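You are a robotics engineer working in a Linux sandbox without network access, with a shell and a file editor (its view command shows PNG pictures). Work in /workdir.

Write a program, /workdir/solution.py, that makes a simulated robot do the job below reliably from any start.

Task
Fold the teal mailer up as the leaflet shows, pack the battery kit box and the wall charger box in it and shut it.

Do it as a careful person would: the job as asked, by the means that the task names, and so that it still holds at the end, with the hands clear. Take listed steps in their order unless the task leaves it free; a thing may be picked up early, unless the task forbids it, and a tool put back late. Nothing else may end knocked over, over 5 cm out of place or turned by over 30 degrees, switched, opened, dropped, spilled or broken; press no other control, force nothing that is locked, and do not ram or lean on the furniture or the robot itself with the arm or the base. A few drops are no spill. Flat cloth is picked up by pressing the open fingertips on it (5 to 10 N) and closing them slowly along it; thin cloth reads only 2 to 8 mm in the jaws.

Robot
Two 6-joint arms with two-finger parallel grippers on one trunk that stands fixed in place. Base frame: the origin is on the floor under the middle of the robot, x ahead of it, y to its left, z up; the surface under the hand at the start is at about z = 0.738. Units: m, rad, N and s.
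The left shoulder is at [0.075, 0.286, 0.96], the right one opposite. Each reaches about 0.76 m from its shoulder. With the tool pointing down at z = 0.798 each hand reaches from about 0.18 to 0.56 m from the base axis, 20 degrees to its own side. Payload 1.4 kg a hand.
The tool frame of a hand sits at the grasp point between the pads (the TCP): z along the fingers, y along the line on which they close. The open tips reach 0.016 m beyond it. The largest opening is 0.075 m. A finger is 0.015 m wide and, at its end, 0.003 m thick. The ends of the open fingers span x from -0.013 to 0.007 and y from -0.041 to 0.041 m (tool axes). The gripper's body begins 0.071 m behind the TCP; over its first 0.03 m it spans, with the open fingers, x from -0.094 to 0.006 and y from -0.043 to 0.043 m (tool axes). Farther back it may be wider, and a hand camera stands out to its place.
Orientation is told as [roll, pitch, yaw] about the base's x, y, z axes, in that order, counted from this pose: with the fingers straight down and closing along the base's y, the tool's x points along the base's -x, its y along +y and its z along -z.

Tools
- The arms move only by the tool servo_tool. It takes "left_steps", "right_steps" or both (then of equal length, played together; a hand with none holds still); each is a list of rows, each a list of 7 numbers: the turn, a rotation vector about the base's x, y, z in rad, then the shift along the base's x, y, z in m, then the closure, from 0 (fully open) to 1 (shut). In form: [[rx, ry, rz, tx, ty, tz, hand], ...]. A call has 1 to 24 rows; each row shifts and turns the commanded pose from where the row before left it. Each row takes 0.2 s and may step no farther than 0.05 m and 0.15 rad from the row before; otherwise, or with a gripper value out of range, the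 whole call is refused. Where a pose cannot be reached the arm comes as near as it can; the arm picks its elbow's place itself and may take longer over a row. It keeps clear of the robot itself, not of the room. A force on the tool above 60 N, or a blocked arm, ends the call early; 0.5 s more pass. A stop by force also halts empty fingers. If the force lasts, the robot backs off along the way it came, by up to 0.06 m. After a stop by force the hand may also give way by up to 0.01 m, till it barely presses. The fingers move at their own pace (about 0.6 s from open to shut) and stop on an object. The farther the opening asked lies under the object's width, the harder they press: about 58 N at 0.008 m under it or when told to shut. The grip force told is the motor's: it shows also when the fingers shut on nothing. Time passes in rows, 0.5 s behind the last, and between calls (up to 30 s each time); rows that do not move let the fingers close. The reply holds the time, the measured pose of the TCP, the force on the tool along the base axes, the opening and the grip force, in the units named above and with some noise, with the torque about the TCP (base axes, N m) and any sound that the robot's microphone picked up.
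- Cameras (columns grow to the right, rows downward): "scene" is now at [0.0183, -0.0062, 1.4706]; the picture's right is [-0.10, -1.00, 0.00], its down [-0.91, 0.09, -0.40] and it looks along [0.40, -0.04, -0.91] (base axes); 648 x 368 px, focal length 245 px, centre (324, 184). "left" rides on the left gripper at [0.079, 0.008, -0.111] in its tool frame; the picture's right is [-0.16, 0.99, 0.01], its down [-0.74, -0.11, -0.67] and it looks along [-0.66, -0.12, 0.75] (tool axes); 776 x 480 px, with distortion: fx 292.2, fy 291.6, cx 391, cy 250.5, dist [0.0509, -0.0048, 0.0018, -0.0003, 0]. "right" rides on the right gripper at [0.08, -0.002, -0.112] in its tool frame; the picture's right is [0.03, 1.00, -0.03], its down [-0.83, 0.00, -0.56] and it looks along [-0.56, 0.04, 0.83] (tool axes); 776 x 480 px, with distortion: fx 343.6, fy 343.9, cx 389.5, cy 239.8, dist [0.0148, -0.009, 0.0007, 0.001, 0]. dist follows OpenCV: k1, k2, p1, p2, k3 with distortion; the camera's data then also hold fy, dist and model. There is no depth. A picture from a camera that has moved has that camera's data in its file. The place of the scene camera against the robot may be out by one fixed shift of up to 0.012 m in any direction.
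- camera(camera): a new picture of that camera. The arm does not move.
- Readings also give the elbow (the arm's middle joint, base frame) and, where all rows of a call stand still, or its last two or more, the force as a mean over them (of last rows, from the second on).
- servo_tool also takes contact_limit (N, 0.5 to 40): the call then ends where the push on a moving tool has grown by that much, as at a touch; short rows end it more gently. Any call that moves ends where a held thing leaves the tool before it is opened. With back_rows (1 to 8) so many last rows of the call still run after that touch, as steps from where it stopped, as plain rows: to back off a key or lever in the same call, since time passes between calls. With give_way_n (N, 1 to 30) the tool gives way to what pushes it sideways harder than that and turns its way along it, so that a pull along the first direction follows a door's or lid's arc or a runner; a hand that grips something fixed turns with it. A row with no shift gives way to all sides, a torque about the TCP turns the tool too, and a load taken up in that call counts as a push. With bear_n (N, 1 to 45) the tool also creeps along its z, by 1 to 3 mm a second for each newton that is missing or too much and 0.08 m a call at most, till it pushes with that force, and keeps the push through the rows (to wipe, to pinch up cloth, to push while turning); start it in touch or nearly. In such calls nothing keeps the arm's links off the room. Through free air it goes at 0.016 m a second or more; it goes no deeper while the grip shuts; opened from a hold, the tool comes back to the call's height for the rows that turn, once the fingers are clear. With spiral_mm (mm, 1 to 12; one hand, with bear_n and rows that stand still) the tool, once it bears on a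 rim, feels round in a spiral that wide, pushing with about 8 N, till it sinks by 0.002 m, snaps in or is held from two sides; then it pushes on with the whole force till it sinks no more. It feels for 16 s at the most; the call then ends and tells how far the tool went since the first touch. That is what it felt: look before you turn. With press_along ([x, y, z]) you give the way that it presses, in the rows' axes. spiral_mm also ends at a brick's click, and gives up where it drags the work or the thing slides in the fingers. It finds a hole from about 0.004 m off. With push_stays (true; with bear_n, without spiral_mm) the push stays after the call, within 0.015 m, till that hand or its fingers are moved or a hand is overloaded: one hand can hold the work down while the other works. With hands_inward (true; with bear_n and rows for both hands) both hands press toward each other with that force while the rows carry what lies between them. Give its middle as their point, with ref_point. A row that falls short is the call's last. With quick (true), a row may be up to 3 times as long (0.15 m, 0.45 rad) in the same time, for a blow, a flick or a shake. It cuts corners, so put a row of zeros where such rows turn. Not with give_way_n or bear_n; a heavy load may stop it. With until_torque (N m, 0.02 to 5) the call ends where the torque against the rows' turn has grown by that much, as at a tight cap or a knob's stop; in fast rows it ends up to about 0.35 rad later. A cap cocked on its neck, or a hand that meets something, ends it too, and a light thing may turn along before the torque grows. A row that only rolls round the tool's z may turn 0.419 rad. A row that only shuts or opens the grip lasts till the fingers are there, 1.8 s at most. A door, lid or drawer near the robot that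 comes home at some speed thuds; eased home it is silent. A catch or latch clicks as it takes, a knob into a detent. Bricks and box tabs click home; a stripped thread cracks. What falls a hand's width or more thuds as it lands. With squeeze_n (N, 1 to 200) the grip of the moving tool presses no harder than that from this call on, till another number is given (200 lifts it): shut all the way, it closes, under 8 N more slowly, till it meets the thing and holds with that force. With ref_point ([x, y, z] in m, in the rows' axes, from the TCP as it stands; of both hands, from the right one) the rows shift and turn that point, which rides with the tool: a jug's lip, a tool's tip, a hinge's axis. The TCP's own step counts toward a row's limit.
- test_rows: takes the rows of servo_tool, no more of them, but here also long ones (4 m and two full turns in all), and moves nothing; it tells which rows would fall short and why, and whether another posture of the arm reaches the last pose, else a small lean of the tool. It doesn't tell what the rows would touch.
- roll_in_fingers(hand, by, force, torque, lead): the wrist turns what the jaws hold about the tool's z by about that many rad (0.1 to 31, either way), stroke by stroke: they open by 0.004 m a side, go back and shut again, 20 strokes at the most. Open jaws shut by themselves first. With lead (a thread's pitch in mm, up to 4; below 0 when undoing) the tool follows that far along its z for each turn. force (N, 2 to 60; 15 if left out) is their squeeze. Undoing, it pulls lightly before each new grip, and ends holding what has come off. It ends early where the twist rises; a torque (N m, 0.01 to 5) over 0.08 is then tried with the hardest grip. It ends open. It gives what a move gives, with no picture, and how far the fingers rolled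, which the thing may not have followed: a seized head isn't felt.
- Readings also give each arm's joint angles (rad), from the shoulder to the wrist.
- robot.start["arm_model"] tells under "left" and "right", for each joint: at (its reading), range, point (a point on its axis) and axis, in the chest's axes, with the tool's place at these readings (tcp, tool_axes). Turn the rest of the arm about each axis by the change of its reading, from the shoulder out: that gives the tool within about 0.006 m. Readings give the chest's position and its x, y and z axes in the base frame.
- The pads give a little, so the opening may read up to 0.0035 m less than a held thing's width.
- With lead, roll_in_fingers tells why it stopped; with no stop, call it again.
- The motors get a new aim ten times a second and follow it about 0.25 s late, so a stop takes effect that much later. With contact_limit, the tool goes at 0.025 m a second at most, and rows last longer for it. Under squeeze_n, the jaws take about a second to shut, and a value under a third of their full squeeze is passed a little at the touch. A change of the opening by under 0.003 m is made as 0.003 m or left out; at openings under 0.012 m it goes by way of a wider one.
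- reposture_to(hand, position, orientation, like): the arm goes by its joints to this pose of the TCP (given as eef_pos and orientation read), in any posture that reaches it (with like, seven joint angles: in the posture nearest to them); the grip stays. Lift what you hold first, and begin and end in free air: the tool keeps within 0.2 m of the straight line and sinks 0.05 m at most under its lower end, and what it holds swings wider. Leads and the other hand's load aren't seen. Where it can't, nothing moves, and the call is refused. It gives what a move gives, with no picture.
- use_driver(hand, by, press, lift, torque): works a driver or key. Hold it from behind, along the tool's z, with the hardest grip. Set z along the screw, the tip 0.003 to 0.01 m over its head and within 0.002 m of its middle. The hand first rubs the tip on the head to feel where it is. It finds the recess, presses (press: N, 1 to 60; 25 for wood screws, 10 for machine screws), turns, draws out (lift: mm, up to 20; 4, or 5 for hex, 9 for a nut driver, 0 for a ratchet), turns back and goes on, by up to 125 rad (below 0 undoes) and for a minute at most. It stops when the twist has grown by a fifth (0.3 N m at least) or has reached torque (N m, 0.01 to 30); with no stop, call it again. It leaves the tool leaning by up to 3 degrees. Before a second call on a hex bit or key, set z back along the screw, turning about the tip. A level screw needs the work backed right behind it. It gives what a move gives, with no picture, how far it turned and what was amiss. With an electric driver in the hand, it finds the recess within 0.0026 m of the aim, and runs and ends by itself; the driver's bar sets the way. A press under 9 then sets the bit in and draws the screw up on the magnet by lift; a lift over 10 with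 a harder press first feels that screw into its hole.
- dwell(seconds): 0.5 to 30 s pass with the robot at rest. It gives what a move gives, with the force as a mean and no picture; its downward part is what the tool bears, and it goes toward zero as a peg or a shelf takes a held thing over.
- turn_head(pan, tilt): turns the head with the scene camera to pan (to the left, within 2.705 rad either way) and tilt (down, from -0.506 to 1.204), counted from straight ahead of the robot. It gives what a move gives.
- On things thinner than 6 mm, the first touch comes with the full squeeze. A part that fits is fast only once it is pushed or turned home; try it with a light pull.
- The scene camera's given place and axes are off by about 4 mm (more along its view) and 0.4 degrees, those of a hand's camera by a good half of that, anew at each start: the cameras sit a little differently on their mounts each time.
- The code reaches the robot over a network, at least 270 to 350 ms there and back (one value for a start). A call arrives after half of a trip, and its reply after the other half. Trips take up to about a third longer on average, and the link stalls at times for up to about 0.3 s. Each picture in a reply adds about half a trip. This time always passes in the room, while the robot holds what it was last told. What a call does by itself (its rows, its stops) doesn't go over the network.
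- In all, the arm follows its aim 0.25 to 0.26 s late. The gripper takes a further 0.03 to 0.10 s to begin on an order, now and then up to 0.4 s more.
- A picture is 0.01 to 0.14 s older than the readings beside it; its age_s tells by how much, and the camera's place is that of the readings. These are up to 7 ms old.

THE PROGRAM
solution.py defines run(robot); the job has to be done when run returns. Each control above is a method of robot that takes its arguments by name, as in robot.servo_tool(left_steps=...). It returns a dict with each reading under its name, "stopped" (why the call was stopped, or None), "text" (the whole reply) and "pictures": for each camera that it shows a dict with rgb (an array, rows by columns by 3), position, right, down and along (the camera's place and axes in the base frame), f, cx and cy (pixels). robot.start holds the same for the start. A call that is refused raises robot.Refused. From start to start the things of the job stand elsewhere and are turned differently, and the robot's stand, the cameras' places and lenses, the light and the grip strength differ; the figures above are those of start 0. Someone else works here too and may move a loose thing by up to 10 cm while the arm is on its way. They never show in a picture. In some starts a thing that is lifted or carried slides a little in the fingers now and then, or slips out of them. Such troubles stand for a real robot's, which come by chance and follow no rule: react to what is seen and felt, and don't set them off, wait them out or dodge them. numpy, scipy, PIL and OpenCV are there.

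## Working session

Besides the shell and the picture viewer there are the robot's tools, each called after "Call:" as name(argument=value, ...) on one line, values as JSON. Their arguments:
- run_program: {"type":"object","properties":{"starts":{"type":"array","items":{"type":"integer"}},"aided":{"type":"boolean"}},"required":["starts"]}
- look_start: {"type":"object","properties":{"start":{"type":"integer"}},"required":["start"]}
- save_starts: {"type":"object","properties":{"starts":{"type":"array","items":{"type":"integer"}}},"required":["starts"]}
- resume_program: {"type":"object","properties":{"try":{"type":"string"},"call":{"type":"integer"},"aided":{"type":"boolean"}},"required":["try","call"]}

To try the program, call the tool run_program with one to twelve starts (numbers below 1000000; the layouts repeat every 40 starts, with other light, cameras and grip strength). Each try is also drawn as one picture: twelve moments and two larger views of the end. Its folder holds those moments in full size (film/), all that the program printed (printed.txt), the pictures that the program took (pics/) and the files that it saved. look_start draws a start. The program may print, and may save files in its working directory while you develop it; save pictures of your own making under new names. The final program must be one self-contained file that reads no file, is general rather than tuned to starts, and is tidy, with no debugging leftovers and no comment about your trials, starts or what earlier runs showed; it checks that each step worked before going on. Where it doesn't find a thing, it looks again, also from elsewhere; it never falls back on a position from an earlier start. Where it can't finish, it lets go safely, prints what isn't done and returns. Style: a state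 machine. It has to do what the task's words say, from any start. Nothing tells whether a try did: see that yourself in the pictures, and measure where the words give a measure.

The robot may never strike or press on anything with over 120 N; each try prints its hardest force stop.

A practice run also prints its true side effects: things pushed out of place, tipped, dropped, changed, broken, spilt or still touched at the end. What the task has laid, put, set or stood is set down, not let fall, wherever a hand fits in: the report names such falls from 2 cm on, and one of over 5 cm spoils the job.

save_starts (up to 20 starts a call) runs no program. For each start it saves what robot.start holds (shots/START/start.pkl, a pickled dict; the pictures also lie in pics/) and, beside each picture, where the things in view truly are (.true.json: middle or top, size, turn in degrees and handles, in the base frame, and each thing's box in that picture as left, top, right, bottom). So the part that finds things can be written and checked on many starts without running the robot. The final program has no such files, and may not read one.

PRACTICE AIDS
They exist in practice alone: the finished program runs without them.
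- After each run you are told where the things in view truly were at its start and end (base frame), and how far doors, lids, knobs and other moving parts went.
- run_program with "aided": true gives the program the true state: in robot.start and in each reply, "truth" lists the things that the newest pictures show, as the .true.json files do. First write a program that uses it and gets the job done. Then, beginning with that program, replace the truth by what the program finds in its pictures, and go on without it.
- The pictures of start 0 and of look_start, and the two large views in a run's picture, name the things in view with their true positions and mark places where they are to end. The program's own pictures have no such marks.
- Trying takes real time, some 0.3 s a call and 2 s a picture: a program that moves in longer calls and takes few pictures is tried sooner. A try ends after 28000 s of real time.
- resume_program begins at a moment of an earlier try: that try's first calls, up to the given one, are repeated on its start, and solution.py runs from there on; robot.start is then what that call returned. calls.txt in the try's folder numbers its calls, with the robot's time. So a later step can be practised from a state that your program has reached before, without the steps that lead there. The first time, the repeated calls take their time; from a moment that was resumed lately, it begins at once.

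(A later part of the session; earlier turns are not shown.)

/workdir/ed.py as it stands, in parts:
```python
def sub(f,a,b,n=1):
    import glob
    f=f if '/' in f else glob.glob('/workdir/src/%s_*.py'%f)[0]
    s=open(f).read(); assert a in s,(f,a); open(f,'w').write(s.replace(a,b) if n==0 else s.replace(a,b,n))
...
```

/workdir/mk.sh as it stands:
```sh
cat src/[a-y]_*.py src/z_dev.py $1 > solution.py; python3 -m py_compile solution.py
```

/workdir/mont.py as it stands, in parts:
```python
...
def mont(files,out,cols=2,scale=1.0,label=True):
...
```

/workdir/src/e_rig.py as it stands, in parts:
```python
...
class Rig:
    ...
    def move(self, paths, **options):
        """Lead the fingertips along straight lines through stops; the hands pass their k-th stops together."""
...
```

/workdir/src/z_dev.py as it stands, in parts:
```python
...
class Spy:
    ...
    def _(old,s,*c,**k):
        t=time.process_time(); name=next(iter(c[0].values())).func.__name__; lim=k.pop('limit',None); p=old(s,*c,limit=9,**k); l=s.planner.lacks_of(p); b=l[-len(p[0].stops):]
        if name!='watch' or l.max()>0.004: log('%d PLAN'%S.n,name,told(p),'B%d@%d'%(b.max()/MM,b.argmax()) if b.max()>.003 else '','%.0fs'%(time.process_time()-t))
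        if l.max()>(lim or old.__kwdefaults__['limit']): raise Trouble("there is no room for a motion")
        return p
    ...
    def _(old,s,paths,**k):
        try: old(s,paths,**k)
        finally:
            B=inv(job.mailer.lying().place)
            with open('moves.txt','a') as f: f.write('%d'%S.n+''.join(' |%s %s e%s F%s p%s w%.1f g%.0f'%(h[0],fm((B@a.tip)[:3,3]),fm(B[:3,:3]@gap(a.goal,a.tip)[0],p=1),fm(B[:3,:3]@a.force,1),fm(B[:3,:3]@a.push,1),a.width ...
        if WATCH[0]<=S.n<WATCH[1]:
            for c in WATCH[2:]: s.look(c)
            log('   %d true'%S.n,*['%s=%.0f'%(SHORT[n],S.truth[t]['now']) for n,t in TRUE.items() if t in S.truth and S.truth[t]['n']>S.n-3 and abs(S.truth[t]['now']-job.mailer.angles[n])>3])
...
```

```bash
cd /workdir && cat src/m_job.py
```

```text
# ---------------------------------------------------------------- looking and handling

TABLE_ABOUT = 0.738


class Moved(Trouble):
    """A thing no longer lies where it was seen."""


def doubts(m, changed=()):
    """How far the mailer may be off from what is known of it."""
    fast = [name for side in HANDS if m.latched(side) for name in (*side_parts(side), "front", "back")]
    creases = [12 if name in changed else 1.5 if name in fast else 6 if m.angles[name] > 6 else 2 for name in NAMES[1:]]
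    return spread(0.008, 0.05, creases, tilt=0.1 if 3 < m.angles["back"] < 35 else 0.002)


def track_mailer(views, before, expected):
    """Fit the mailer to pictures after a step that may have worked wholly, partly or not at all."""
    changed = [name for name in NAMES[1:] if abs(expected.angles[name] - before.angles[name]) > 4]

    def best(guesses, *others):
        return max([*others, *(Sighting(views, guess, doubts(guess, changed)) for guess in guesses)], key=lambda s: s.score)

    partly = [Mailer(blend(before.place, expected.place, u),
                     {name: angle + u * (expected.angles[name] - angle) for name, angle in before.angles.items()})
              for u in (0.55, 0)]
    seen = best([expected] + partly * (expected is not before))
    if seen.share() < 0.5:
        seen = best([search_mailer(views[-1], guess) for guess in {before, expected}], seen)
    for crease in NAMES[1:]:
        if (crease in changed or seen.mailer.angles[crease] > 20) and seen.share(crease) < 0.4:
            angle = seen.best_angle(crease)
            if abs(angle - seen.mailer.angles[crease]) > 7:
                seen = best([seen.mailer.bent({crease: angle})], seen)
    return best([seen.mailer], seen)


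def parts(paths, first, last):
    return {path.hand: path.stops[first:last] for path in paths}


class Worker:
    """Keeps track of the mailer and the boxes, and carries motions out."""

    def __init__(self, robot):
        self.rig = Rig(robot)
        self.arms = self.rig.arms
        self.planner = Planner(self.arms)
        self.things = self.planner.things
        self.mailer = None
        self.table = None
        self.calibrated_at = None
        self.handling = None

    @property
    def cartons(self):
        return [self.things[name] for name in CARTONS if name in self.things]

    def plan(self, *choices, limit=0.016, tries=4):
        """Paths for the choice of motions that fits the room best."""
        fits = []
        for scatter in (0, 0.5, 0.7, 0.7)[:tries]:
            for motions in choices:
                fits.append(self.planner.fit(motions, scatter))
            paths, lack, _ = min(fits, key=lambda fit: fit[2])
            if lack < 0.004:
                break
        if lack > limit:
            raise Trouble("there is no room for a motion")
        return paths

    def travel(self, goals, openings=None):
        """Bring the arms to these joint angles and openings, one after the other."""
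        openings = dict.fromkeys(HANDS, 0.0) | (openings or {})

        def go(hand, q):
            arm = self.arms[hand]
            if np.allclose(q, arm.goal_q, atol=1e-3) and arm.opening == openings[hand]:
                return True
            room = self.planner.lacks(self.planner.bodies(hand, arm.goal_q, openings[hand]), self.mailer).max() < 0.002
            for opening in dict.fromkeys([openings[hand]] * int(room) + [arm.opening]):
                route = self.planner.route(hand, q, opening, self.mailer)
                if route:
                    self.rig.open_to(hand, opening)
                    self.rig.swing({hand: route})
                    self.rig.open_to(hand, openings[hand])
                    return True
            return False

        waiting = [hand for hand, q in goals.items() if not go(hand, q)]
        if waiting and (waiting[1:] or len(goals) == 1) and not np.any(self.arms[OTHER[waiting[0]]].push):
            go(OTHER[waiting[0]], self.arms[OTHER[waiting[0]]].rest)
        if not all(go(hand, goals[hand]) for hand in waiting):
            raise Trouble("an arm finds no free way")

    def approach(self, paths):
        self.travel({path.hand: path.joints[0] for path in paths}, {path.hand: path.stops[0].opening for path in paths})

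    def follow(self, path, first=1, last=None, holder=None):
        """Go along a part of a path; the holding hand braces against the push."""
        stops = path.stops[first:last]
        cuts = [0] + [k + 1 for k, stop in enumerate(stops[:-1]) if stop.exact or stop.ratchet] + [len(stops)]
        for a, b in zip(cuts, cuts[1:]):
            moves, end = {path.hand: stops[a:b]}, stops[b - 1]
            if holder:
                held = holder.stops[-1]
                moves[holder.hand] = [replace(held, force=held.force - np.multiply(stop.force, [0.5, 0.5, 0]))
                                      for stop in stops[a:b]]
            self.rig.move(moves)
            if end.ratchet:
                self.rig.ratchet(path.hand, end)
            elif end.exact and np.any(end.force):
                self.rig.press_on(path.hand)
            elif end.exact:
                self.rig.settle([path.hand])

    def let_go(self, holder):
        self.rig.move({holder.hand: holder.stops[-2::-1]})

    def find_blank(self):
        """Find the flat blank from the head; the level that it lies on tells how the head's camera sits."""
        for pan in (0.1, 0.5, -0.3):
            self.rig.call("turn_head", pan=pan, tilt=1.05)
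            view = self.rig.look("scene")
            view.cov = np.diag(np.repeat([0.002, 0.007], 3) ** 2)
            seen = Sighting([view], search_mailer(view, Mailer(pose([0.4, 0.1, TABLE_ABOUT]))), spread(0.01, 0.05, 0.1, 0.01))
            seen = Sighting([view], seen.mailer.lying(), spread(0.005, 0.02, 0.1, 0.01))
            if seen.share() > 0.55:
                self.rig.scene_fix = self.rig.scene_fix @ inv(view.pose) @ seen.cameras[0]
                view.pose = seen.cameras[0]
                self.mailer = Mailer(seen.mailer.lying().place)
                self.planner.table = self.mailer.place[2, 3] - HALF_CARD
                return view
        raise Trouble("the flat mailer is not to be seen")

    def calibrate(self):
        """Learn each arm's errors from how the flat blank looks in its camera."""
        for hand, arm in self.arms.items():
            for figures in SURVEY:
                paths, lack, _ = self.planner.fit({hand: partial(survey, self.mailer, *figures)})
                if lack > 0.005:
                    continue
                self.approach(paths)
                seen = Sighting([self.rig.look(hand)], self.mailer, spread(1e-5, 1e-5, 0.01, 1e-5, 1e-5))
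                if seen.counts[0] > 50 and seen.share() > 0.55:
                    arm.calibrate(seen.cameras[0], seen.cov[-6:, -6:])
            self.travel({hand: arm.rest})
            if len(arm.sightings) < 4:
                raise Trouble("a hand's camera does not find the mailer")
        self.calibrated_at = self.mailer.place

    def spot_cartons(self, views):
        """Note where the boxes lie, by the first view that shows them; gives the names of those that none shows."""
        missing = []
        for name in CARTONS:
            found = next(filter(None, (search_carton(view, name, self.mailer, self.planner.table) for view in views)), None)
            if found:
                self.things[name] = found
            else:
                missing.append(name)
        return missing

    def seek(self, name):
        """Look for a box with the hands' cameras, first where it was last seen."""
        spots = [self.things[name].place[:2, 3]] if name in self.things else []
        for x, y in spots + [(x, y) for y in (-0.15, -0.4, 0.1, 0.4) for x in (0.35, 0.55)]:
            hand = "right" if y < 0.15 else "left"
            with suppress(Trouble):
                self.approach(self.plan({hand: partial(look_at, self.mailer, np.array([x, y, self.planner.table]), 330, 70)}))
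                if name not in self.spot_cartons([self.rig.look("scene"), self.rig.look(hand)]):
                    self.handling = None
                    return
        raise Trouble(f"the {name} is not to be found")

    def observe(self, expected=None, hands=HANDS):
        """Step back and see how the mailer and the boxes are now."""
        before, self.mailer = self.mailer, expected or self.mailer
        self.approach(self.plan({hand: partial(watch, self.mailer) for hand in hands}, limit=0.05))
        for hand in hands:
            self.rig.fix_aim(hand)
        views = [self.rig.look(name) for name in (*hands, "scene")]
        seen = track_mailer(views, before, self.mailer)
        if seen.share() < 0.35:
            raise Trouble("the mailer does not look as it should")
        m = seen.mailer
        self.mailer = Mailer(pose((self.planner.table + HALF_CARD - m.hinge[2]) * EZ) @ m.place, m.angles)
        if m.tilt < 2:
            self.mailer = self.mailer.lying()
        self.spot_cartons(views[::-1])

    def check_stayed(self):
        """Make sure that nobody has moved the mailer while the arms were on their way."""
        seen = Sighting([self.rig.look("scene")], self.mailer, doubts(self.mailer))
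        shift, turn = gap(self.mailer.place, seen.mailer.place)
        if len(seen.fits) > 25 and (seen.share() < 0.35 or np.linalg.norm(shift) > 0.005 or abs(turn[2]) > 0.04):
            raise Moved("the mailer has been moved")

    def begin(self, *choices):
        paths = self.plan(*choices)
        self.approach(paths[::-1])
        self.check_stayed()
        return paths

    def pairs(self, motion, hold, hands=HANDS, m=None):
        m = m or self.mailer.lying()
        return [{hand: partial(motion, m), OTHER[hand]: partial(hold, m)} for hand in hands]

    def hold_and_move(self, motion, hold, hands):
        work, holder = self.plan(*self.pairs(motion, hold, hands))
        self.approach([holder])
        self.check_stayed()
        self.follow(holder)
        self.mailer = self.mailer.lying()
        self.approach([work])
        self.follow(work, holder=holder)
        return work, holder

    def fold(self, motion, hold, hands=HANDS):
        """One of these hands makes the motion while the other holds the mailer."""
        work, holder = self.hold_and_move(motion, hold, hands)
        self.let_go(holder)
        self.observe(work.stops[-1].mailer)

    def start_front(self):
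        """Get a finger under the flat blank's front edge and bring the front wall up."""
        def tipped(angle):
            return self.mailer.lying().bent({"back": 0}).bent({"back": angle}, "back")

        hand = self.plan(*self.pairs(raise_front, flatten_base, m=tipped(8)))[0].hand
        self.mailer = tipped(0) if self.mailer.tilt < 2.5 else self.mailer
        if self.mailer.tilt < 2.5:
            work, holder = self.hold_and_move(tip_base, hold_back, [hand])
            self.observe(work.stops[-1].mailer, [hand])
        else:
            holder = self.plan(*self.pairs(tip_base, hold_back, [hand], tipped(0)))[1]
            self.approach([holder])
            self.follow(holder)
        if self.mailer.tilt < 2.5:
            raise Trouble("the front edge did not stay off the table")
        work, flattener = self.plan(*self.pairs(raise_front, flatten_base, [hand], tipped(self.mailer.tilt)))
        self.approach([work])
        self.follow(work, last=8)
        self.let_go(holder)
        self.approach([flattener])
        self.follow(flattener)
        self.follow(work, 8, holder=flattener)
        self.let_go(flattener)
        self.observe(work.stops[-1].mailer)

    def slide_mailer(self, spot):
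        m = self.mailer.lying()
        way = sliding_way(m, self.table, spot)
        holds = {hand: hold_wall if m.latched(hand) else hold_outer if m.angles[hand + " outer"] < 20 else hold_inside
                 for hand in HANDS}
        paths = self.begin({hand: partial(drag, hold, way) for hand, hold in holds.items()})
        self.rig.move(parts(paths, 1, 4))
        self.rig.slide(parts(paths, 4, -4))
        self.rig.move(parts(paths, -4, None))
        self.observe(way[-1])

    def reach_carton(self, hand, name, motion):
        """Bring the hand over a box and look at it from there; gives the path for where the box truly lies."""
        for _ in range(3):
            guess = self.things[name]
            path, = self.plan({hand: motion(guess)}, tries=1)
            self.approach([path])
            found, misfit = fit_carton(self.rig.look(hand), guess, self.mailer)
            if misfit > 0.3:
                break
            self.things[name] = found = found.facing(guess.heading)
            if np.linalg.norm((spot_of(found) - spot_of(guess))[:2]) < 0.012 and np.cos(found.heading - guess.heading) > 0.98:
                return self.plan({hand: motion(found)}, tries=1)[0]
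        raise Moved(f"the {name} has been moved")

    def grips(self, hand, carton, goals, height):
        """The box, turned the way that the hand takes it, and the first of the goals that it can be carried to."""
        away = carton.place[:2, 3] - SHOULDER[hand]
        ends = [end for end in map(carton.facing, (carton.heading, carton.heading + np.pi)) if end.place[:2, 0] @ unit(away) > -0.3]
        for goal in goals:
            for end in ends:
                if self.planner.fit({hand: partial(shift_carton, self.mailer, goal, height, end)})[1] < 0.005:
                    return end, goal
        return None

    def carry(self, name, goals_for, height):
        """Carry a box to the first that suits of a hand's goals; a box that can't be gripped is slid nearer first."""
        self.handling, carton = name, self.things[name]
        hands = sorted(HANDS, key=lambda hand: np.linalg.norm(carton.place[:2, 3] - SHOULDER[hand]) + 0.1 * SIDE[hand])
        for hand in hands:
            self.travel({OTHER[hand]: self.arms[OTHER[hand]].rest})
            if stretch(hand, spot_of(carton)[None])[0] < 0.1 and (grip := self.grips(hand, carton, goals_for(hand), height)):
                self.things[name], goal = grip
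                self.move_carton(hand, name, goal, height)
                break
            if stretch(hand, spot_of(carton)[None])[0] > 0 or hand == hands[-1]:
                others = taken(self.mailer, [other for other in self.cartons if other.name != name])
                goal = nearer_spot(carton, hand, self.table, others)
                self.follow(self.reach_carton(hand, name, lambda carton: partial(slide_carton, self.mailer, goal, carton)))
                self.things[name] = replace(carton, place=goal)
                break
        self.seek(name)

    def move_carton(self, hand, name, goal, height):
        rig, arm = self.rig, self.arms[hand]
        path = self.reach_carton(hand, name, lambda carton: partial(shift_carton, self.mailer, goal, height, carton))
        over, _, around, above, there = path.stops
        self.follow(path, last=3)
        rig.open_to(hand, 0, squeeze_n=12)
        carton = self.things[name]
        if abs(arm.width - carton.size[1]) > 0.008:
            raise Trouble(f"the fingers have missed the {name}")
        arm.cargo = replace(self.things.pop(name), place=inv(around.pose) @ carton.place)
        try:
            rig.move({hand: [replace(over, opening=0)]})
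            self.travel({hand: path.joints[3]})
            rig.settle([hand])
            self.check_stayed()
        except Trouble:
            if arm.width > 0.02:
                self.travel({hand: path.joints[0]})
                self.set_down(hand, around, over)
            raise
        else:
            self.set_down(hand, there, above)
        finally:
            if arm.cargo:
                self.things[name], arm.cargo = replace(carton, place=pose([*arm.tip[:2, 3], self.table.z])), None

    def set_down(self, hand, there, above):
        rig, arm = self.rig, self.arms[hand]
        rig.move({hand: [there.shifted(0.012 * EZ, opening=0, exact=False)]})
        rig.settle([hand])
        rig.move({hand: [there.shifted(-0.001 * EZ, opening=0, speed=0.03)]})
        carton, arm.cargo = arm.cargo, None
        self.things[carton.name] = replace(carton, place=there.pose @ carton.place)
        rig.open_to(hand, there.opening, squeeze_n=200)
        rig.move({hand: [above]})


# ---------------------------------------------------------------- the job

class Stuck(Exception):
    """A step has been tried too often."""


class Job(Worker):
    """A state machine. Each state checks its step against what was last seen and names the next state;
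    after anything is done to the mailer, the checks begin again from the first."""

    def __init__(self, robot):
        super().__init__(robot)
        self.tries = Counter()
        self.state = "survey"

    def count(self, step, most=4):
        self.tries[step] += 1
        if self.tries[step] > most:
            raise Stuck(f"{step} did not work")

    def attempt(self, motion, hold, side=None):
        self.count(f"{side or ''} {motion.__name__}".strip().replace("_", " "))
        self.fold(motion, hold, [side] if side else HANDS)
        return "clear"

    def packed(self, carton):
        corners = apply(inv(self.mailer.place), carton.points(FLANKS))
        return bool((np.abs(corners[..., :2]) < [0.071, 0.107]).all())

    def survey(self):
        self.count("finding the things")
        self.rig.swing({hand: [arm.rest] for hand, arm in self.arms.items()})
        view = self.find_blank()
        missing = self.spot_cartons([view])
        self.calibrate()
        for name in missing:
            self.seek(name)
        self.table = self.things["surroundings"] = Table(view, self.mailer, self.cartons)
        return "clear"

    def clear(self):
        """Put the boxes out of the way of the folding."""
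        if all(map(self.mailer.latched, HANDS)):
            return "place"
        zone = working_zone(self.mailer, self.table)
        for carton in sorted(self.cartons, key=lambda carton: carton.place[0, 3]):
            others = taken(self.mailer, [other for other in self.cartons if other is not carton])
            spots = partial(parking_spots, carton, table=self.table, zone=zone, others=others)
            now, best = crowding(carton, [spot_of(carton), spot_of(replace(carton, place=spots("right")[0]))], zone)
            step = f"moving the {carton.name} aside"
            if now > best + (0.04 if self.tries[step] else 0.005) and self.tries[step] < 6:
                self.count(step, 6)
                self.carry(carton.name, spots, 0.035)
                return "clear"
        return "place"

    def place(self):
        """Slide the mailer to where both hands can work on it."""
        m = self.mailer.lying()
        spot = best_spot(m, self.table)
        now, best = awkwardness(m, self.table, np.array([spot_of(m), spot]))
        if now > best + 2 and np.linalg.norm((spot - spot_of(m)) * [1, 0.6, 0.15]) > 0.008 and self.tries["sliding the mailer"] < 8:
            self.count("sliding the mailer", 8)
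            self.slide_mailer(spot)
            return "clear"
        if max(m.angles.values()) < 4 and np.linalg.norm(gap(self.calibrated_at, m.place)[0]) > 0.08:
            self.travel({hand: arm.rest for hand, arm in self.arms.items()})
            self.mailer = Mailer(m.place)
            self.calibrate()
        return "walls"

    def walls(self):
        angles = self.mailer.angles
        if angles["front"] < 25:
            self.count("raising the front wall", 6)
            self.start_front()
            return "clear"
        if angles["back"] < 35:
            return self.attempt(raise_back, hold_base)
        if angles["back"] < 70:
            return self.attempt(crease_back, hold_side)
        if angles["front"] < 70:
            return self.attempt(crease_front, hold_base_rear)
        return "ears"

    def ears(self):
        for side in HANDS:
            for ear, motion in ((" back ear", crease_back_ear), (" front ear", twist_front_ear)):
                if self.mailer.angles[side + ear] < 66 and self.mailer.angles[side + " outer"] < 20:
                    return self.attempt(motion, hold_side, side)
        return "sides"

    def sides(self):
        m = self.mailer
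        if not any(map(m.latched, HANDS)):
            if m.angles["back"] < 82:
                return self.attempt(stand_back, hold_side)
            if m.angles["front"] < 81:
                return self.attempt(stand_front, hold_side)
        for side in HANDS:
            if sum(m.angles[name] for name in side_parts(side)[:3]) < 5:
                return self.attempt(lift_side, hold_inside, side)
            if not m.latched(side):
                return self.attempt(fold_side, hold_inside, side)
        return "pack"

    def pack(self):
        for carton, y in zip(self.cartons, (0.033, -0.038)):
            if not self.packed(carton):
                self.count(f"packing the {carton.name}", 6)
                self.carry(carton.name, lambda hand: [self.mailer.place @ pose([0.002, y, HALF_CARD])], 0.09)
                return "clear"
        return "flaps"

    def flaps(self):
        angles = self.mailer.angles
        if angles["lid"] < 25:
            for side in HANDS:
                if angles[side + " wing"] < 38:
                    return self.attempt(twist_wing, hold_wall, side)
            if angles["flap"] < 36:
                return self.attempt(twist_flap, hold_wall)
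        return "shut"

    def shut(self):
        m = self.mailer
        if m.angles["lid"] < 28:
            self.count("leading the wings in")
            paths = self.begin({hand: partial(lead_wings, m) for hand in HANDS})
            self.rig.move(parts(paths, 1, 2))
            self.rig.settle(HANDS)
            self.rig.move(parts(paths, 2, None))
            self.observe(paths[0].stops[-1].mailer.bent({"lid": 45}))
            return "clear"
        if m.angles["back"] + m.angles["lid"] < 176:
            return self.attempt(tuck_flap, hold_rim)
        return "finish"

    def recover(self):
        """Let go, step back and look again."""
        self.count("recovering", 16)
        self.rig.relax()
        if not self.table:
            return "survey"
        self.observe()
        if self.handling:
            self.seek(self.handling)
        return "clear"

    def finish(self):
        self.travel({hand: arm.rest for hand, arm in self.arms.items()})
        return "done"

    def give_up(self):
        with suppress(Trouble):
            self.rig.relax()
            if self.mailer:
                self.finish()
        return "done"

    def step(self):
        try:
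            self.state = getattr(self, self.state)()
        except Stuck as why:
            print(f"Not done: {why}, so the mailer is not folded, packed and shut.")
            self.state = "give_up"
        except Trouble as why:
            print(f"In state {self.state}: {why}")
            self.state = "recover"


def run(robot):
    job = Job(robot)
    while job.state != "done":
        job.step()
```

```bash
cd /workdir && cat src/i_room.py src/z_dev.py lib.py ed.py; cat runs/066_start2/log.txt; cat runs/066_start2/moves.txt | head -40
```

```text
# ---------------------------------------------------------------- where things should lie

WORK_PLACE = np.array([0.425, 0.07, 0.0])
WORK_LEEWAY = np.array([0.012, 0.07, 5 * DEG])


def laid_out(points, spots):
    """The points, given in a thing's own frame, for each of its spots (x, y, heading)."""
    x, y, heading = np.asarray(spots).T[..., None]
    u, v, z = np.asarray(points).T
    return np.stack(np.broadcast_arrays(x + u * np.cos(heading) - v * np.sin(heading),
                                        y + u * np.sin(heading) + v * np.cos(heading), z), -1)


def spot_of(thing):
    return np.r_[thing.place[:2, 3], thing.heading]


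def all_spots(xs, ys, headings):
    return np.stack(np.meshgrid(xs, ys, np.multiply(headings, DEG)), -1).reshape(-1, 3)


def outline_points(m):
    panel, point = (column[(EDGES[3] > 0) & EDGES[4]][::3] for column in EDGES[:2])
    return np.einsum("nij,nj->ni", m.stack[panel, :3, :3], point) + m.stack[panel, :3, 3]


def awkwardness(m, table, spots):
    """How badly the mailer would lie at each spot for the next folds."""
    def lack(points, wanted):
        return np.maximum(wanted - table.gaps(laid_out(points, spots)).min(1), 0)

    x, y, heading = np.asarray(spots).T
    cost = (((spots - WORK_PLACE) / WORK_LEEWAY) ** 2).sum(1)
    if m.angles["back"] < 32:
        # Where the leaflet leaves no room, the flat blank may lie nearer if it is turned away from the robot's deck.
        nearest = np.interp(heading * np.sign(y) / DEG, [-45, -25, 10, 20, 30, 45, 50, 65],
                            [0.5, 0.395, 0.395, 0.385, 0.36, 0.32, 0.32, 0.4])
        cost = np.sqrt(cost) + (np.maximum(nearest - x, 0) / 0.005) ** 2 + (np.maximum(np.abs(y) - 0.22, 0) / 0.02) ** 2
    else:
        beside = [(u, side * v, table.z + z) for side in (1, -1) for u in (-0.02, 0.05) for v, z in ((0.28, 0), (0.33, 0.005))]
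        cost += np.minimum(lack(beside, 0) / 0.005, 2) ** 2
    corners = laid_out([(u, v, 0) for u, v in ((-0.05, 0.1), (-0.05, -0.1), (0, 0.15), (0, -0.15))], spots)
    overhang = np.maximum(-sample(table.rim, on_grid(corners)).min(1), 0)
    across = laid_out([(0, v, 0) for v in np.arange(-0.25, 0.25, 0.01)], spots)
    uneven = sample(table.plain, on_grid(across)).min(1) < 0.005
    return cost + (lack(outline_points(m.at(0, 0, 0)), 0.003) / 0.0025) ** 2 + (overhang / 0.005) ** 2 + uneven


def best_spot(m, table):
    spots = all_spots(np.arange(0.305, 0.45, 0.01), np.arange(-0.2, 0.3, 0.015), range(-48, 49, 4))
    return spots[awkwardness(m, table, spots).argmin()]


def sliding_way(m, table, goal):
    """Poses of the mailer from here to the goal, drawn back towards the robot where it would meet something."""
    start, points = spot_of(m), outline_points(m.at(0, 0, 0))
    way = [m]
    for spot in np.linspace(start, goal, 3 + int(np.linalg.norm((goal - start) * [1, 1, 0.25]) / 0.05))[1:-1]:
        nearer = spot - np.outer(np.arange(0, 0.06, 0.005), EX)
        room = np.minimum(table.gaps(laid_out(points, nearer)).min(1), 0.005)
        way.append(m.at(*nearer[(room + 0.2 * nearer[:, 0]).argmax()]))
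    return way + [m.at(*goal)]


def working_zone(m, table):
    """For each cell, how far it lies outside the room that the mailer and the hands will need."""
    way = sliding_way(m, table, best_spot(m, table))
    raised = way[-1].bent({"back": max(m.angles["back"], 44)})
    way += sliding_way(raised, table, best_spot(raised, table))
    beside = [way[-1].point("base", x, side * y) for x, y in ((-170, 200), (-70, 390), (100, 390), (300, 260)) for side in (1, -1)]
    return distance_to(np.any([hull(beside)] + [hull(outline_points(now)) for now in way], 0)) - 0.01


def footprint(carton, margin=0.0):
    return [(x * carton.size[0], y * (carton.size[1] + 2 * margin), 0) for x in (-0.5, 0, 0.5) for y in (-0.5, 0, 0.5)]


def taken(mailer, cartons):
    """For each cell, how far it lies from the mailer and the boxes."""
    return distance_to(np.any([hull(apply(mailer.frames[name], PANELS[name].corners)) for name in NAMES]
                              + [hull(apply(carton.place, footprint(carton))) for carton in cartons], 0))


def crowding(carton, spots, distance, margin=0.0):
    """How far a box at each spot would reach into what a map of distances stands for."""
    return np.maximum(-sample(distance, on_grid(laid_out(footprint(carton, margin), spots))).min(1), 0)


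def stretch(hand, spots):
    """How far a box at each spot lies beyond where the hand grips it with ease."""
    x, y = (spots[:, :2] - SHOULDER[hand]).T
    return np.hypot(x, y) - 0.46 - 0.1 * np.cos(spots[:, 2] - np.arctan2(y, x)) ** 2


def parking_spots(carton, hand, table, zone, others):
    """Places for a box outside the working zone, the best first."""
    spots = all_spots(np.arange(0.22, 0.62, 0.02), SIDE[hand] * np.arange(-0.1, 0.7, 0.02), range(-90, 91, 30))
    x, y = (spots[:, :2] - SHOULDER[hand]).T
    cost = (crowding(carton, spots, zone) / 0.01 + crowding(carton, spots, np.minimum(table.plain - 0.003, others - 0.02), 0.015) / 0.002
            + np.maximum(stretch(hand, spots), 0) / 0.01 + np.abs(np.hypot(x, y) - 0.36) / 0.1
            + np.linalg.norm(spots[:, :2] - WORK_PLACE[:2], axis=1) / 0.15)
    chosen = []
    for _ in range(25):
        chosen.append(spots[cost.argmin()])
        cost[np.abs((spots - chosen[-1]) * [1, 1, 0.1]).max(1) < 0.045] = np.inf
    return [flat_pose(x, y, table.z, heading) for x, y, heading in chosen]


def nearer_spot(carton, hand, table, others):
    """A place that a box can slide to in a straight line, and where it can be gripped."""
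    moves = all_spots(np.arange(-0.24, 0.05, 0.015), np.arange(-0.21, 0.22, 0.015), range(-60, 61, 15))
    length, start, room = np.hypot(*moves.T[:2]), spot_of(carton), np.minimum(table.plain, others - 0.008)
    cost = (np.maximum(stretch(hand, start + moves), 0) / 0.01 + length / 0.1 + np.abs(moves[:, 2]) * 0.15 / (length + 0.01)
            + sum(crowding(carton, start + u * moves, room) for u in (0.2, 0.4, 0.6, 0.8, 1)) / 0.008 + 10 * (length < 0.04))
    x, y, heading = start + moves[cost.argmin()]
    return flat_pose(x, y, table.z, heading)

import pickle, time, os, traceback, glob, hashlib
np.set_printoptions(precision=1, suppress=True, linewidth=200)
TRUE={n:'teal mailer '+{'front':'front wall','back':'back wall','flap':'tuck flap'}.get(n,n.replace('wing','lid wing').replace('outer','outer wall').replace('inner','inner wall').replace('top','wall top')) for n in PANELS if n!='base'}
SHORT={n:{'lid':'lid','flap':'flap'}.get(n,''.join(w[0] if w in HANDS else w[0].upper() for w in n.split())) for n in TRUE}
def log(*a,end='\n'):
    with open('log.txt','a') as f: f.write(' '.join(map(str,a))+end)
def key_of(r): return hashlib.md5(repr([r.get(k) for k in ('left_eef_pos','right_eef_pos','left_joint angles','right_joint angles','left_force')]).encode()).hexdigest()[:8]
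class Spy:
    def __init__(s, robot, n=0):
        s.r=robot; s.n=n; s.start=robot.start; s.Refused=robot.Refused; s.truth={}; s.note(robot.start); s.last=robot.start; s.t=0
    def note(s, r):
        for t in r.get('truth') or []: s.truth[t['name']]=t; t['n']=s.n
        s.t=r.get('time_s',0)
    def __getattr__(s, name):
        f=getattr(s.r,name)
        def g(**k):
            s.n+=1; r=f(**k); s.last=r
            if name=='camera': s.note(r)
            for l in r['text'].split('\n'):
                if not any(l.startswith(p) for p in ('left_','right_','time_s','chest','head pan','left joints','right joints','taken')): log('   [%d] %s'%(s.n,l[:110]))
            return r
        return g
def plain(o):
    if isinstance(o,Spy): return None
    if isinstance(o,Counter): return o
    if isinstance(o,dict): return {k:plain(v) for k,v in o.items()}
    if isinstance(o,list): return [plain(v) for v in o]
    if isinstance(o,View): return ('__view__',o.name,dict(rgb=o.rgb,f=o.focal[0],fy=o.focal[1],cx=o.centre[0]+.5,cy=o.centre[1]+.5,dist=o.dist,position=o.pose[:3,3],right=o.pose[:3,0],down=o.pose[:3,1],along=o.pose[:3,2]),o.cov,np.packbits(o.free))
    if type(o).__name__ in ('Job','Rig','Arm','Planner','Mailer','Carton','Table'): return ('__obj__',type(o).__name__,plain(o.__dict__))
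    return o
def rich(o):
    if isinstance(o,Counter): return o
    if isinstance(o,dict): return {k:rich(v) for k,v in o.items()}
    if isinstance(o,list): return [rich(v) for v in o]
    if isinstance(o,tuple) and o and isinstance(o[0],str):
        if o[0]=='__obj__':
            c=globals()[o[1]]; x=c.__new__(c); x.__dict__.update(rich(o[2])); return Mailer(x.place,x.angles) if c is Mailer else x
        if o[0]=='__view__':
            v=View(o[1],o[2]); v.cov=o[3]; v.free=np.unpackbits(o[4])[:v.free.size].reshape(v.free.shape); return v
    return o
def load(path,robot=None):
    n,st=pickle.load(open(path,'rb')); job=rich(st)
    job.arms=job.planner.arms=job.rig.arms; job.things=job.planner.things
    job.rig.robot=Spy(robot,n) if robot else None
    return job
def ck(run,n=None): return load(sorted(glob.glob('/workdir/runs/%s/ck_%s_*.pkl'%(run,'*' if n is None else '%04d'%n)))[-1])
def fm(v,k=1000,p=0): return ','.join('%.*f'%(p,x*k) for x in v)
def told(paths): return ' '.join("%s%s%s"%(p.hand[0], str(np.round(p.values).astype(int).tolist()).replace(' ',''), " ".join("%s%d@%d" % (n, l.max() / MM, l.argmax()) for n, l in zip("RMTDO", p.lacks.T) if l.max() > 0.003)) for p in paths)
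def hook(cls,name):
    def deco(f):
        old=getattr(cls,name); setattr(cls,name,lambda *a,**k:f(old,*a,**k))
    return deco
def instrument(job):
    S=job.rig.robot; G=globals(); G['print']=log; tr=track_mailer
    def track(views,before,expected):
        seen=tr(views,before,expected); m=seen.mailer; T={n:S.truth[t]['now'] for n,t in TRUE.items() if t in S.truth and S.truth[t]['n']>S.n-3}
        pickle.dump(plain(dict(views=views,before=before,expected=expected,true=T)),open('sight_%04d.pkl'%S.n,'wb'))
        log(' %d saw %.2f'%(S.n,seen.share()),'@%s/%.1f'%(fm(m.place[:2,3]),m.heading/DEG) if np.linalg.norm((spot_of(m)-spot_of(before))*[1,1,.1])>.003 else '','tilt%.1f'%(np.arccos(m.place[2,2])/DEG) if m.place[2,2]<.9997 else '',
            *['%s=%.0f%s'%(SHORT[n],a,'(%.0f)'%T[n] if abs(T.get(n,a)-a)>3 else '') for n,a in m.angles.items() if abs(a-before.angles[n])>4 or abs(a-expected.angles[n])>8 or abs(T.get(n,a)-a)>6])
        return seen
    G['track_mailer']=track
    @hook(Worker,'plan')
    def _(old,s,*c,**k):
        t=time.process_time(); name=next(iter(c[0].values())).func.__name__; lim=k.pop('limit',None); p=old(s,*c,limit=9,**k); l=s.planner.lacks_of(p); b=l[-len(p[0].stops):]
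        if name!='watch' or l.max()>0.004: log('%d PLAN'%S.n,name,told(p),'B%d@%d'%(b.max()/MM,b.argmax()) if b.max()>.003 else '','%.0fs'%(time.process_time()-t))
        if l.max()>(lim or old.__kwdefaults__['limit']): raise Trouble("there is no room for a motion")
        return p
    @hook(Rig,'move')
    def _(old,s,paths,**k):
        try: old(s,paths,**k)
        finally:
            B=inv(job.mailer.lying().place)
            with open('moves.txt','a') as f: f.write('%d'%S.n+''.join(' |%s %s e%s F%s p%s w%.1f g%.0f'%(h[0],fm((B@a.tip)[:3,3]),fm(B[:3,:3]@gap(a.goal,a.tip)[0],p=1),fm(B[:3,:3]@a.force,1),fm(B[:3,:3]@a.push,1),a.width*1000,S.last.get(h+'_finger_force',-1)) for h,a in s.arms.items() if h in paths)+'\n')
        if WATCH[0]<=S.n<WATCH[1]:
            for c in WATCH[2:]: s.look(c)
            log('   %d true'%S.n,*['%s=%.0f'%(SHORT[n],S.truth[t]['now']) for n,t in TRUE.items() if t in S.truth and S.truth[t]['n']>S.n-3 and abs(S.truth[t]['now']-job.mailer.angles[n])>3])
    @hook(Worker,'spot_cartons')
    def _(old,s,views):
        was=dict(s.things); r=old(s,views)
        for c in s.cartons:
            if c.name not in was or np.linalg.norm(gap(c.place,was[c.name].place)[0])>0.006 or abs(np.sin(c.heading-was[c.name].heading))>0.1: log('  box',c.name[0],fm(c.place[:2,3]),'%.0f'%(c.heading/DEG),'was %s %.0f'%(fm(was[c.name].place[:2,3]),was[c.name].heading/DEG) if c.name in was else '')
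        return r
    @hook(Arm,'calibrate')
    def _(old,s,*a): s.fit=old(s,*a)
    @hook(Worker,'calibrate')
    def _(old,s):
        old(s); log('cal',*[np.round(a.fit,1) for a in s.arms.values()])
WATCH=(0,0); UNTIL=lambda job:False; SETUP=lambda job:None
def run(robot):
    if robot.start.get('time_s',9)>1:
        f=sorted(glob.glob('/workdir/runs/*/ck_*_%s.pkl'%key_of(robot.start))) or glob.glob('/workdir/runs/%s/ck_*%s_*.pkl'%tuple(open('/workdir/resume.txt').read().split()))
        job=load(f[-1],robot); log('resumed',f[-1])
    else: job=Job(Spy(robot))
    instrument(job); S=job.rig.robot; saved=S.n; SETUP(job); t0=time.time(); r0=job.tries['recovering']
    try:
        while job.state!='done' and not UNTIL(job) and job.tries['recovering']<r0+MOST:
            job.step()
            if S.n>saved:
                saved=S.n; pickle.dump((S.n,plain(job)),open('ck_%04d_%s.pkl'%(S.n,key_of(S.last)),'wb'))
    except Exception: log(traceback.format_exc()[-900:])
    log('END',job.state,S.n,'real %.0f cpu %.0f'%(time.time()-t0,time.process_time()))
MOST=4
import glob
for _f in sorted(glob.glob('/workdir/src/[a-z]_*.py')): exec(compile(open(_f).read(),_f,'exec'))
from mont import mont
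import json
def pic_of(f):
    p=json.load(open(f.replace('.png','.json'))); p['rgb']=cv2.imread(f)[...,::-1].copy(); return p
import sys
def sub(f,a,b,n=1):
    import glob
    f=f if '/' in f else glob.glob('/workdir/src/%s_*.py'%f)[0]
    s=open(f).read(); assert a in s,(f,a); open(f,'w').write(s.replace(a,b) if n==0 else s.replace(a,b,n))
def cut(f,a,b,new=''):
    import glob
    f=f if '/' in f else glob.glob('/workdir/src/%s_*.py'%f)[0]
    s=open(f).read(); i=s.index(a); j=s.index(b,i+1) if b else len(s); open(f,'w').write(s[:i]+new+s[j:])
resumed /workdir/runs/065_start2/ck_0231_2036ddb1.pkl
231 PLAN raise_back l[220,133,26,38,55,177,121,9,9,72]M3@11 T4@0 r[5,0,60,25,-22]  18s
 243 saw 0.97  tilt4.9 B=7
243 PLAN raise_back l[211,138,7,25,54,182,123,5,0,74]T20@1 r[4,-1,58,26,-21]  19s
In state walls: there is no room for a motion
 249 saw 0.97  tilt5.0
Traceback (most recent call last):
  File "solution.py", line 2397, in run
    job.step()
    ~~~~~~~~^^
  File "solution.py", line 2287, in step
    self.state = getattr(self, self.state)()
                 ~~~~~~~~~~~~~~~~~~~~~~~~~^^
  File "solution.py", line 2270, in recover
    if self.handling:
       ^^^^^^^^^^^^^
AttributeError: 'Job' object has no attribute 'handling'

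END recover 249 real 87 cpu 40
234 |r 2,1,3 e-2.7,0.3,-0.9 F-0,-2,20 p0,0,-18 w0.0 g34
236 |l 35,119,107 e-12.6,-2.4,-2.8 F3,1,-1 p-3,-0,-1 w0.0 g40 |r 3,-1,3 e-1.6,-1.5,-0.7 F-1,-1,20 p2,0,-18 w0.0 g33
237 |l 194,191,69 e1.2,2.1,2.9 F-6,-1,0 p0,0,0 w0.0 g40 |r 1,-0,3 e-3.1,-0.4,-1.1 F-0,-1,20 p0,0,-18 w0.0 g34
238 |r 7,1,42 e2.7,0.4,3.3 F-1,0,-2 p0,0,0 w0.0 g34
```

```bash
cd /workdir && ls runs/066_start2 runs/066_start2/film runs/066_start2/pics; cat runs/066_start2/calls.txt | tail -22; cat runs/065_start2/log.txt; cat mont.py
```

```text
runs/066_start2:
calls.txt
ck_0243_2036ddb1.pkl
film
film.png
log.txt
moves.txt
pics
printed.txt
sight_0243.pkl
sight_0249.pkl
solution.py

runs/066_start2/film:
00_0s.png
01_23s.png
02_53s.png
03_95s.png
04_120s.png
05_154s.png
06_194s.png
07_244s.png
08_303s.png
09_424s.png
10_504s.png
11_559s.png

runs/066_start2/pics:
274_scene.json
274_scene.png
276_scene.json
276_scene.png
285_left.json
285_left.png
286_right.json
286_right.png
287_scene.json
287_scene.png
291_left.json
291_left.png
292_right.json
292_right.png
293_scene.json
293_scene.png
228 480.4 s reposture_to
229 480.8 s camera
230 481.3 s camera
231 481.9 s camera
232 503.5 s servo_tool
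233 503.9 s camera
234 506.8 s servo_tool
235 511.4 s servo_tool
236 516.3 s servo_tool
237 520.7 s servo_tool
238 523.4 s servo_tool
239 528.0 s servo_tool
240 531.0 s servo_tool
241 531.4 s camera
242 532.0 s camera
243 532.5 s camera
244 553.6 s servo_tool
245 555.5 s servo_tool
246 557.3 s servo_tool
247 557.6 s camera
248 558.2 s camera
249 558.8 s camera
  box b 645,-108 -115 
  box w 337,-216 118 
cal [0.3 0.3 0.3 0.4 0.2 0.4 0.4 0.4] [0.3 0.5 0.6 1.1 0.5 0.4 0.6 0.1]
39 PLAN shift_carton r[15]  0s
42 PLAN shift_carton r[15]  0s
 66 saw 0.97  
  unseen w
66 PLAN look_at r[70,20,330,20]  0s
70 PLAN slide_carton r[133,30]  0s
73 PLAN slide_carton r[133,30]  0s
 84 saw 0.97  
  box b 547,-139 -115 was 540,-138 -115
  unseen w
85 PLAN shift_carton r[15]  0s
88 PLAN shift_carton r[15]  0s
 115 saw 0.97  
  unseen b w
115 PLAN look_at r[63,18,325,20]  0s
118 PLAN drag l[0,135,40,15,0] r[0,135,40,15,0]  0s
 132 saw 0.96 @417,35/2.5 
  unseen b
132 PLAN drag l[0,135,40,15,0] r[0,135,40,15,0]  0s
 145 saw 0.97 @417,31/2.1 
  unseen b
145 PLAN drag l[0,135,40,15,0] r[0,135,40,15,0]  0s
 158 saw 0.97 @417,27/1.2 
  unseen b
cal [0.3 0.3 0.4 0.3 0.4 0.4 0.4 0.3 0.4 0.4 0.4 0.4 0.2 0.2 0.5 0.3] [0.3 0.5 0.5 1.4 0.4 0.5 0.4 0.3 0.5 0.1 0.2 0.7 0.3 0.2 0.4 0.1]
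194 PLAN raise_front r[56,20,-32] l[15,32,90,36,1]  1s
194 PLAN tip_base r[17,15] l[98,69,48,19]  0s
 208 saw 0.94 @418,25/2.5 tilt6.3 B=7
  unseen b
208 PLAN raise_front r[54,18,-34] l[15,34,91,36,1]  1s
   [225] stopped in row 5 (right hand): the held thing left the tool; the commanded pose is now the measured one
 231 saw 0.90 @422,29/2.0 tilt13.5 F=44 B=14
  unseen b
231 PLAN raise_back l[196,139,-20,7,59,189,123,-8,-4,64]M7@1 T32@1 r[0,0,29,24,-24]  18s
In state walls: there is no room for a motion
 237 saw 0.89  tilt13.5
  unseen b
237 PLAN look_at r[62,18,325,20]  0s
240 PLAN raise_back l[198,137,21,37,55,182,115,0,8,77]M18@2 T37@1 r[5,0,62,25,-20]  11s
In state walls: there is no room for a motion
 246 saw 0.91  tilt13.5
  unseen b
246 PLAN look_at r[62,18,325,20]  0s
249 PLAN raise_back l[211,139,-1,17,57,181,109,18,15,77]R3@13 M5@10 T33@1 r[7,1,76,25,-10]  21s
In state walls: there is no room for a motion
 255 saw 0.90  tilt13.5
  unseen b
255 PLAN look_at r[62,18,325,20]  0s
258 PLAN raise_back l[184,138,-4,16,56,172,126,12,2,54]R11@9 M10@1 T30@1 r[5,0,63,25,-19]  19s
In state walls: there is no room for a motion
 264 saw 0.90  tilt13.5
  unseen b
264 PLAN look_at r[62,18,325,20]  0s
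END clear 267 real 510 cpu 106
import sys,cv2,numpy as np
def mont(files,out,cols=2,scale=1.0,label=True):
    ims=[]
    for f in files:
        im=cv2.imread(f) if isinstance(f,str) else f
        if scale!=1: im=cv2.resize(im,None,fx=scale,fy=scale,interpolation=cv2.INTER_AREA if scale<1 else cv2.INTER_CUBIC)
        if label and isinstance(f,str): cv2.putText(im,'/'.join(f.split('/')[-3:])[-40:],(3,12),0,0.4,(0,255,255),1)
        ims.append(im)
    h=max(i.shape[0] for i in ims);w=max(i.shape[1] for i in ims)
    rows=(len(ims)+cols-1)//cols
    M=np.zeros((rows*h,cols*w,3),np.uint8)
    for k,im in enumerate(ims):
        M[k//cols*h:k//cols*h+im.shape[0],k%cols*w:k%cols*w+im.shape[1]]=im
    cv2.imwrite(out,M)
if __name__=='__main__':
    mont(sys.argv[4:],sys.argv[1],int(sys.argv[2]),float(sys.argv[3]))
```

```bash
cd /workdir && python3 - <<'E'
from ed import *
sub('z',"""    def _(old,s,paths,**k):
        try: old(s,paths,**k)""","""    def _(old,s,paths,**k):
        if STEP and WATCH[0]<=S.n<WATCH[1] and len(next(iter(paths.values())))>1:
            for i in range(len(next(iter(paths.values())))): s.move({h:p[i:i+1] for h,p in paths.items()},**k)
            return
        try: old(s,paths,**k)""")
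sub('z',"MOST=4","MOST=4; STEP=False")
E
cat > exp/f1.py <<'E'
def SETUP(job): job.handling=None
WATCH=(235,262,'scene','left'); STEP=True
UNTIL=lambda job: job.rig.robot.n>240
E
sh mk.sh exp/f1.py
```

```text
(no output)
```

Call:
resume_program(try="065_start2", call=231, aided=true)

```text
start 2: the program ran to its end; ended at 556 s after 41 calls; force stops 0; side effects: none; picture: runs/067_start2/film.png
truly, at the start (base frame, m): teal mailer middle [0.398, 0.146, 0.751], turned -84.0 degrees; battery kit box middle [0.638, -0.102, 0.758], turned -115.0 degrees; teal mailer inside top [0.402, 0.147, 0.752], turned -84.0 degrees; wall charger box middle [0.327, -0.211, 0.763], turned 118.0 degrees; teal mailer front wall middle [0.298, 0.136, 0.751], turned to 0.0 degrees (shut 90.0, open 0.0); teal mailer left front ear middle [0.285, 0.27, 0.751], turned to -0.0 degrees (shut 90.0, open 0.0); teal mailer left outer wall middle [0.383, 0.288, 0.751], turned to 0.0 degrees (shut 90.0, open 0.0); teal mailer back wall middle [0.499, 0.156, 0.751], turned to -0.0 degrees (shut 90.0, open 0.0); teal mailer left wall top middle [0.38, 0.326, 0.751], turned to 0.0 degrees (shut 90.0, open 0.0); teal mailer left back ear middle [0.483, 0.291, 0.751], turned to 0.0 degrees (shut 90.0, open 0.0); teal mailer right front ear middle [0.313, 0.002, 0.751], turned to -0.0 degrees (shut 90.0, open 0.0); teal mailer left inner wall middle [0.376, 0.363, 0.751], turned to 0.0 degrees (shut 90.0, open 0.0); teal mailer right outer wall middle [0.413, 0.004, 0.751], turned to 0.0 degrees (shut 90.0, open 0.0); teal mailer right wall top middle [0.417, -0.034, 0.751], turned to 0.0 degrees (shut 90.0, open 0.0); teal mailer right back ear middle [0.511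, 0.022, 0.751], turned to 0.0 degrees (shut 90.0, open 0.0); teal mailer lid middle [0.598, 0.167, 0.751], turned to -0.0 degrees (shut 90.0, open 0.0)
truly, at the end (base frame, m): teal mailer middle [0.413, 0.034, 0.757], turned -88.0 degrees; battery kit box middle [0.373, -0.476, 0.758], turned 180.0 degrees; teal mailer inside top [0.417, 0.034, 0.758], turned -88.0 degrees; wall charger box middle [0.39, -0.376, 0.763], turned 0.0 degrees; teal mailer right front ear middle [0.328, -0.104, 0.787], turned to 0.0 degrees (shut 90.0, open 0.0); teal mailer left front ear middle [0.32, 0.166, 0.787], turned to 0.0 degrees (shut 90.0, open 0.0); teal mailer right outer wall middle [0.417, -0.109, 0.757], turned to 0.3 degrees (shut 90.0, open 0.0); teal mailer left outer wall middle [0.409, 0.177, 0.757], turned to 0.3 degrees (shut 90.0, open 0.0); teal mailer right wall top middle [0.418, -0.147, 0.757], turned to 0.1 degrees (shut 90.0, open 0.0); teal mailer left wall top middle [0.407, 0.215, 0.757], turned to 0.2 degrees (shut 90.0, open 0.0); teal mailer right inner wall middle [0.42, -0.184, 0.757], turned to -0.0 degrees (shut 90.0, open 0.0); teal mailer left inner wall middle [0.406, 0.252, 0.757], turned to 0.0 degrees (shut 90.0, open 0.0); teal mailer front wall middle [0.323, 0.031, 0.787], turned to 42.2 degrees (shut 90.0, open 0.0); teal mailer left back ear middle [0.508, 0.172, 0.752], turned to 0.1 degrees (shut 90.0, open 0.0); teal mailer right back ear middle [0.516, -0.098, 0.752], turned to 0.0 degrees (shut 90.0, open 0.0); teal mailer back wall middle [0.514, 0.037, 0.752], turned to 6.8 degrees (shut 90.0, open 0.0)
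truly, parts that move: teal mailer front wall turns from 90 (shut) to 0 (open) degrees: 0 at the start, 0 to 42.5 on the way, 42.2 at the end; teal mailer left front ear turns from 90 (shut) to 0 (open) degrees: -0 at the start, -0 to -0 on the way, 0 at the end; teal mailer left outer wall turns from 90 (shut) to 0 (open) degrees: 0 at the start, 0 to 0.5 on the way, 0.3 at the end; teal mailer back wall turns from 90 (shut) to 0 (open) degrees: -0 at the start, -0 to 13.5 on the way, 6.8 at the end; teal mailer left wall top turns from 90 (shut) to 0 (open) degrees: 0 at the start, 0 to 0.2 on the way, 0.2 at the end; teal mailer left back ear turns from 90 (shut) to 0 (open) degrees: 0 at the start, 0 to 0.1 on the way, 0.1 at the end; teal mailer right front ear turns from 90 (shut) to 0 (open) degrees: -0 at the start, -0 to -0 on the way, 0 at the end; teal mailer left inner wall turns from 90 (shut) to 0 (open) degrees: 0 at the start, 0 to 0 on the way, 0 at the end
```

```bash
cd /workdir && cat runs/067_start2/log.txt runs/067_start2/moves.txt; ls runs/067_start2/pics | grep png | tr '\n' ' '
```

```text
resumed /workdir/runs/065_start2/ck_0231_2036ddb1.pkl
231 PLAN raise_back l[220,133,26,38,55,177,121,9,9,72]M3@11 T4@0 r[5,0,60,25,-22]  20s
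   238 true B=3
   241 true B=3
   244 true B=3
   247 true B=3
   250 true B=3
   253 true B=3
   256 true B=3
   259 true B=3
   262 true B=3
 272 saw 0.97  tilt4.9 B=7
END clear 272 real 96 cpu 23
234 |r 2,1,3 e-2.7,1.0,-0.7 F-1,-2,20 p0,0,-18 w0.0 g34
236 |l 224,156,2 e-0.6,22.6,-0.5 F3,9,0 p0,0,0 w0.0 g40 |r 2,1,3 e-3.0,0.7,-0.9 F-0,-1,21 p0,0,-18 w0.0 g34
239 |l 226,154,3 e3.9,20.9,-7.6 F6,7,-2 p0,0,0 w0.0 g40 |r 2,1,3 e-3.0,0.7,-0.9 F-0,-1,23 p0,0,-18 w0.0 g33
242 |l 205,130,56 e-0.7,-0.6,4.1 F7,1,-1 p-0,-0,0 w0.0 g39 |r 2,1,3 e-2.6,0.7,-0.7 F-2,-2,21 p0,0,-18 w0.0 g34
245 |l 173,126,92 e-1.4,-2.7,6.3 F6,1,-1 p-1,-0,1 w0.0 g40 |r 2,1,3 e-2.8,0.3,-1.0 F-2,-0,21 p0,0,-18 w0.0 g34
248 |l 125,121,112 e-8.6,-4.7,5.9 F5,1,-1 p-3,-0,1 w0.0 g40 |r 2,0,3 e-2.4,-0.0,-0.7 F-1,-0,21 p1,0,-18 w0.0 g34
251 |l 85,119,111 e-9.7,-3.3,0.9 F5,1,-1 p-3,-0,0 w0.0 g40 |r 2,-0,3 e-2.1,-0.6,-0.8 F-2,0,21 p2,0,-18 w0.0 g34
254 |l 51,118,110 e-12.7,-2.9,-1.4 F3,1,-2 p-3,-0,-0 w0.0 g40 |r 2,-0,4 e-2.2,-0.5,-0.5 F-1,-0,19 p2,0,-18 w0.0 g34
257 |l 35,118,106 e-12.6,-2.8,-3.2 F3,0,-2 p-3,-0,-1 w0.0 g40 |r 2,-0,4 e-2.1,-0.6,-0.5 F-1,0,19 p2,0,-18 w0.0 g34
260 |l 97,120,109 e0.4,-1.5,2.4 F-5,-2,1 p0,0,0 w0.0 g40 |r 1,-0,3 e-3.5,-0.2,-1.4 F-1,0,21 p0,0,-18 w0.0 g34
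263 |l 145,123,101 e-1.2,-1.6,3.4 F-6,-1,1 p0,0,0 w0.0 g40 |r 1,-0,3 e-3.2,-0.5,-1.4 F-1,0,21 p0,0,-18 w0.0 g33
264 |l 186,128,74 e-1.5,-0.4,2.4 F-6,-0,1 p0,0,0 w0.0 g40 |r 1,-0,3 e-3.2,-0.5,-1.4 F-1,0,20 p0,0,-18 w0.0 g34
265 |l 192,130,67 e-0.6,1.5,0.9 F-7,-0,0 p0,0,0 w0.0 g40 |r 1,-0,3 e-3.2,-0.5,-1.4 F-1,0,21 p0,0,-18 w0.0 g34
266 |l 194,190,67 e1.3,1.5,1.8 F-5,-1,2 p0,0,0 w0.0 g40 |r 1,-0,3 e-3.2,-0.5,-1.4 F1,1,20 p0,0,-18 w0.0 g33
267 |r 7,2,43 e3.1,1.3,3.5 F0,0,-2 p0,0,0 w0.0 g34
275_scene.png 277_scene.png 281_scene.png 282_left.png 284_scene.png 285_left.png 287_scene.png 288_left.png 290_scene.png 291_left.png 293_scene.png 294_left.png 296_scene.png 297_left.png 299_scene.png 300_left.png 302_scene.png 303_left.png 305_scene.png 306_left.png 314_left.png 315_right.png 316_scene.png 
```

```bash
cd /workdir && python3 - <<'E'
from mont import mont
import cv2
P='runs/067_start2/pics/'
ims=[cv2.resize(cv2.imread(P+f)[60:260,180:500],None,fx=2.4,fy=2.4,interpolation=cv2.INTER_CUBIC) for f in ('277_scene.png','281_scene.png')]+[cv2.imread(P+f) for f in ('282_left.png','288_left.png')]
mont(ims,'tmp/m.png',2,0.8)
E
```

```text
(no output)
```

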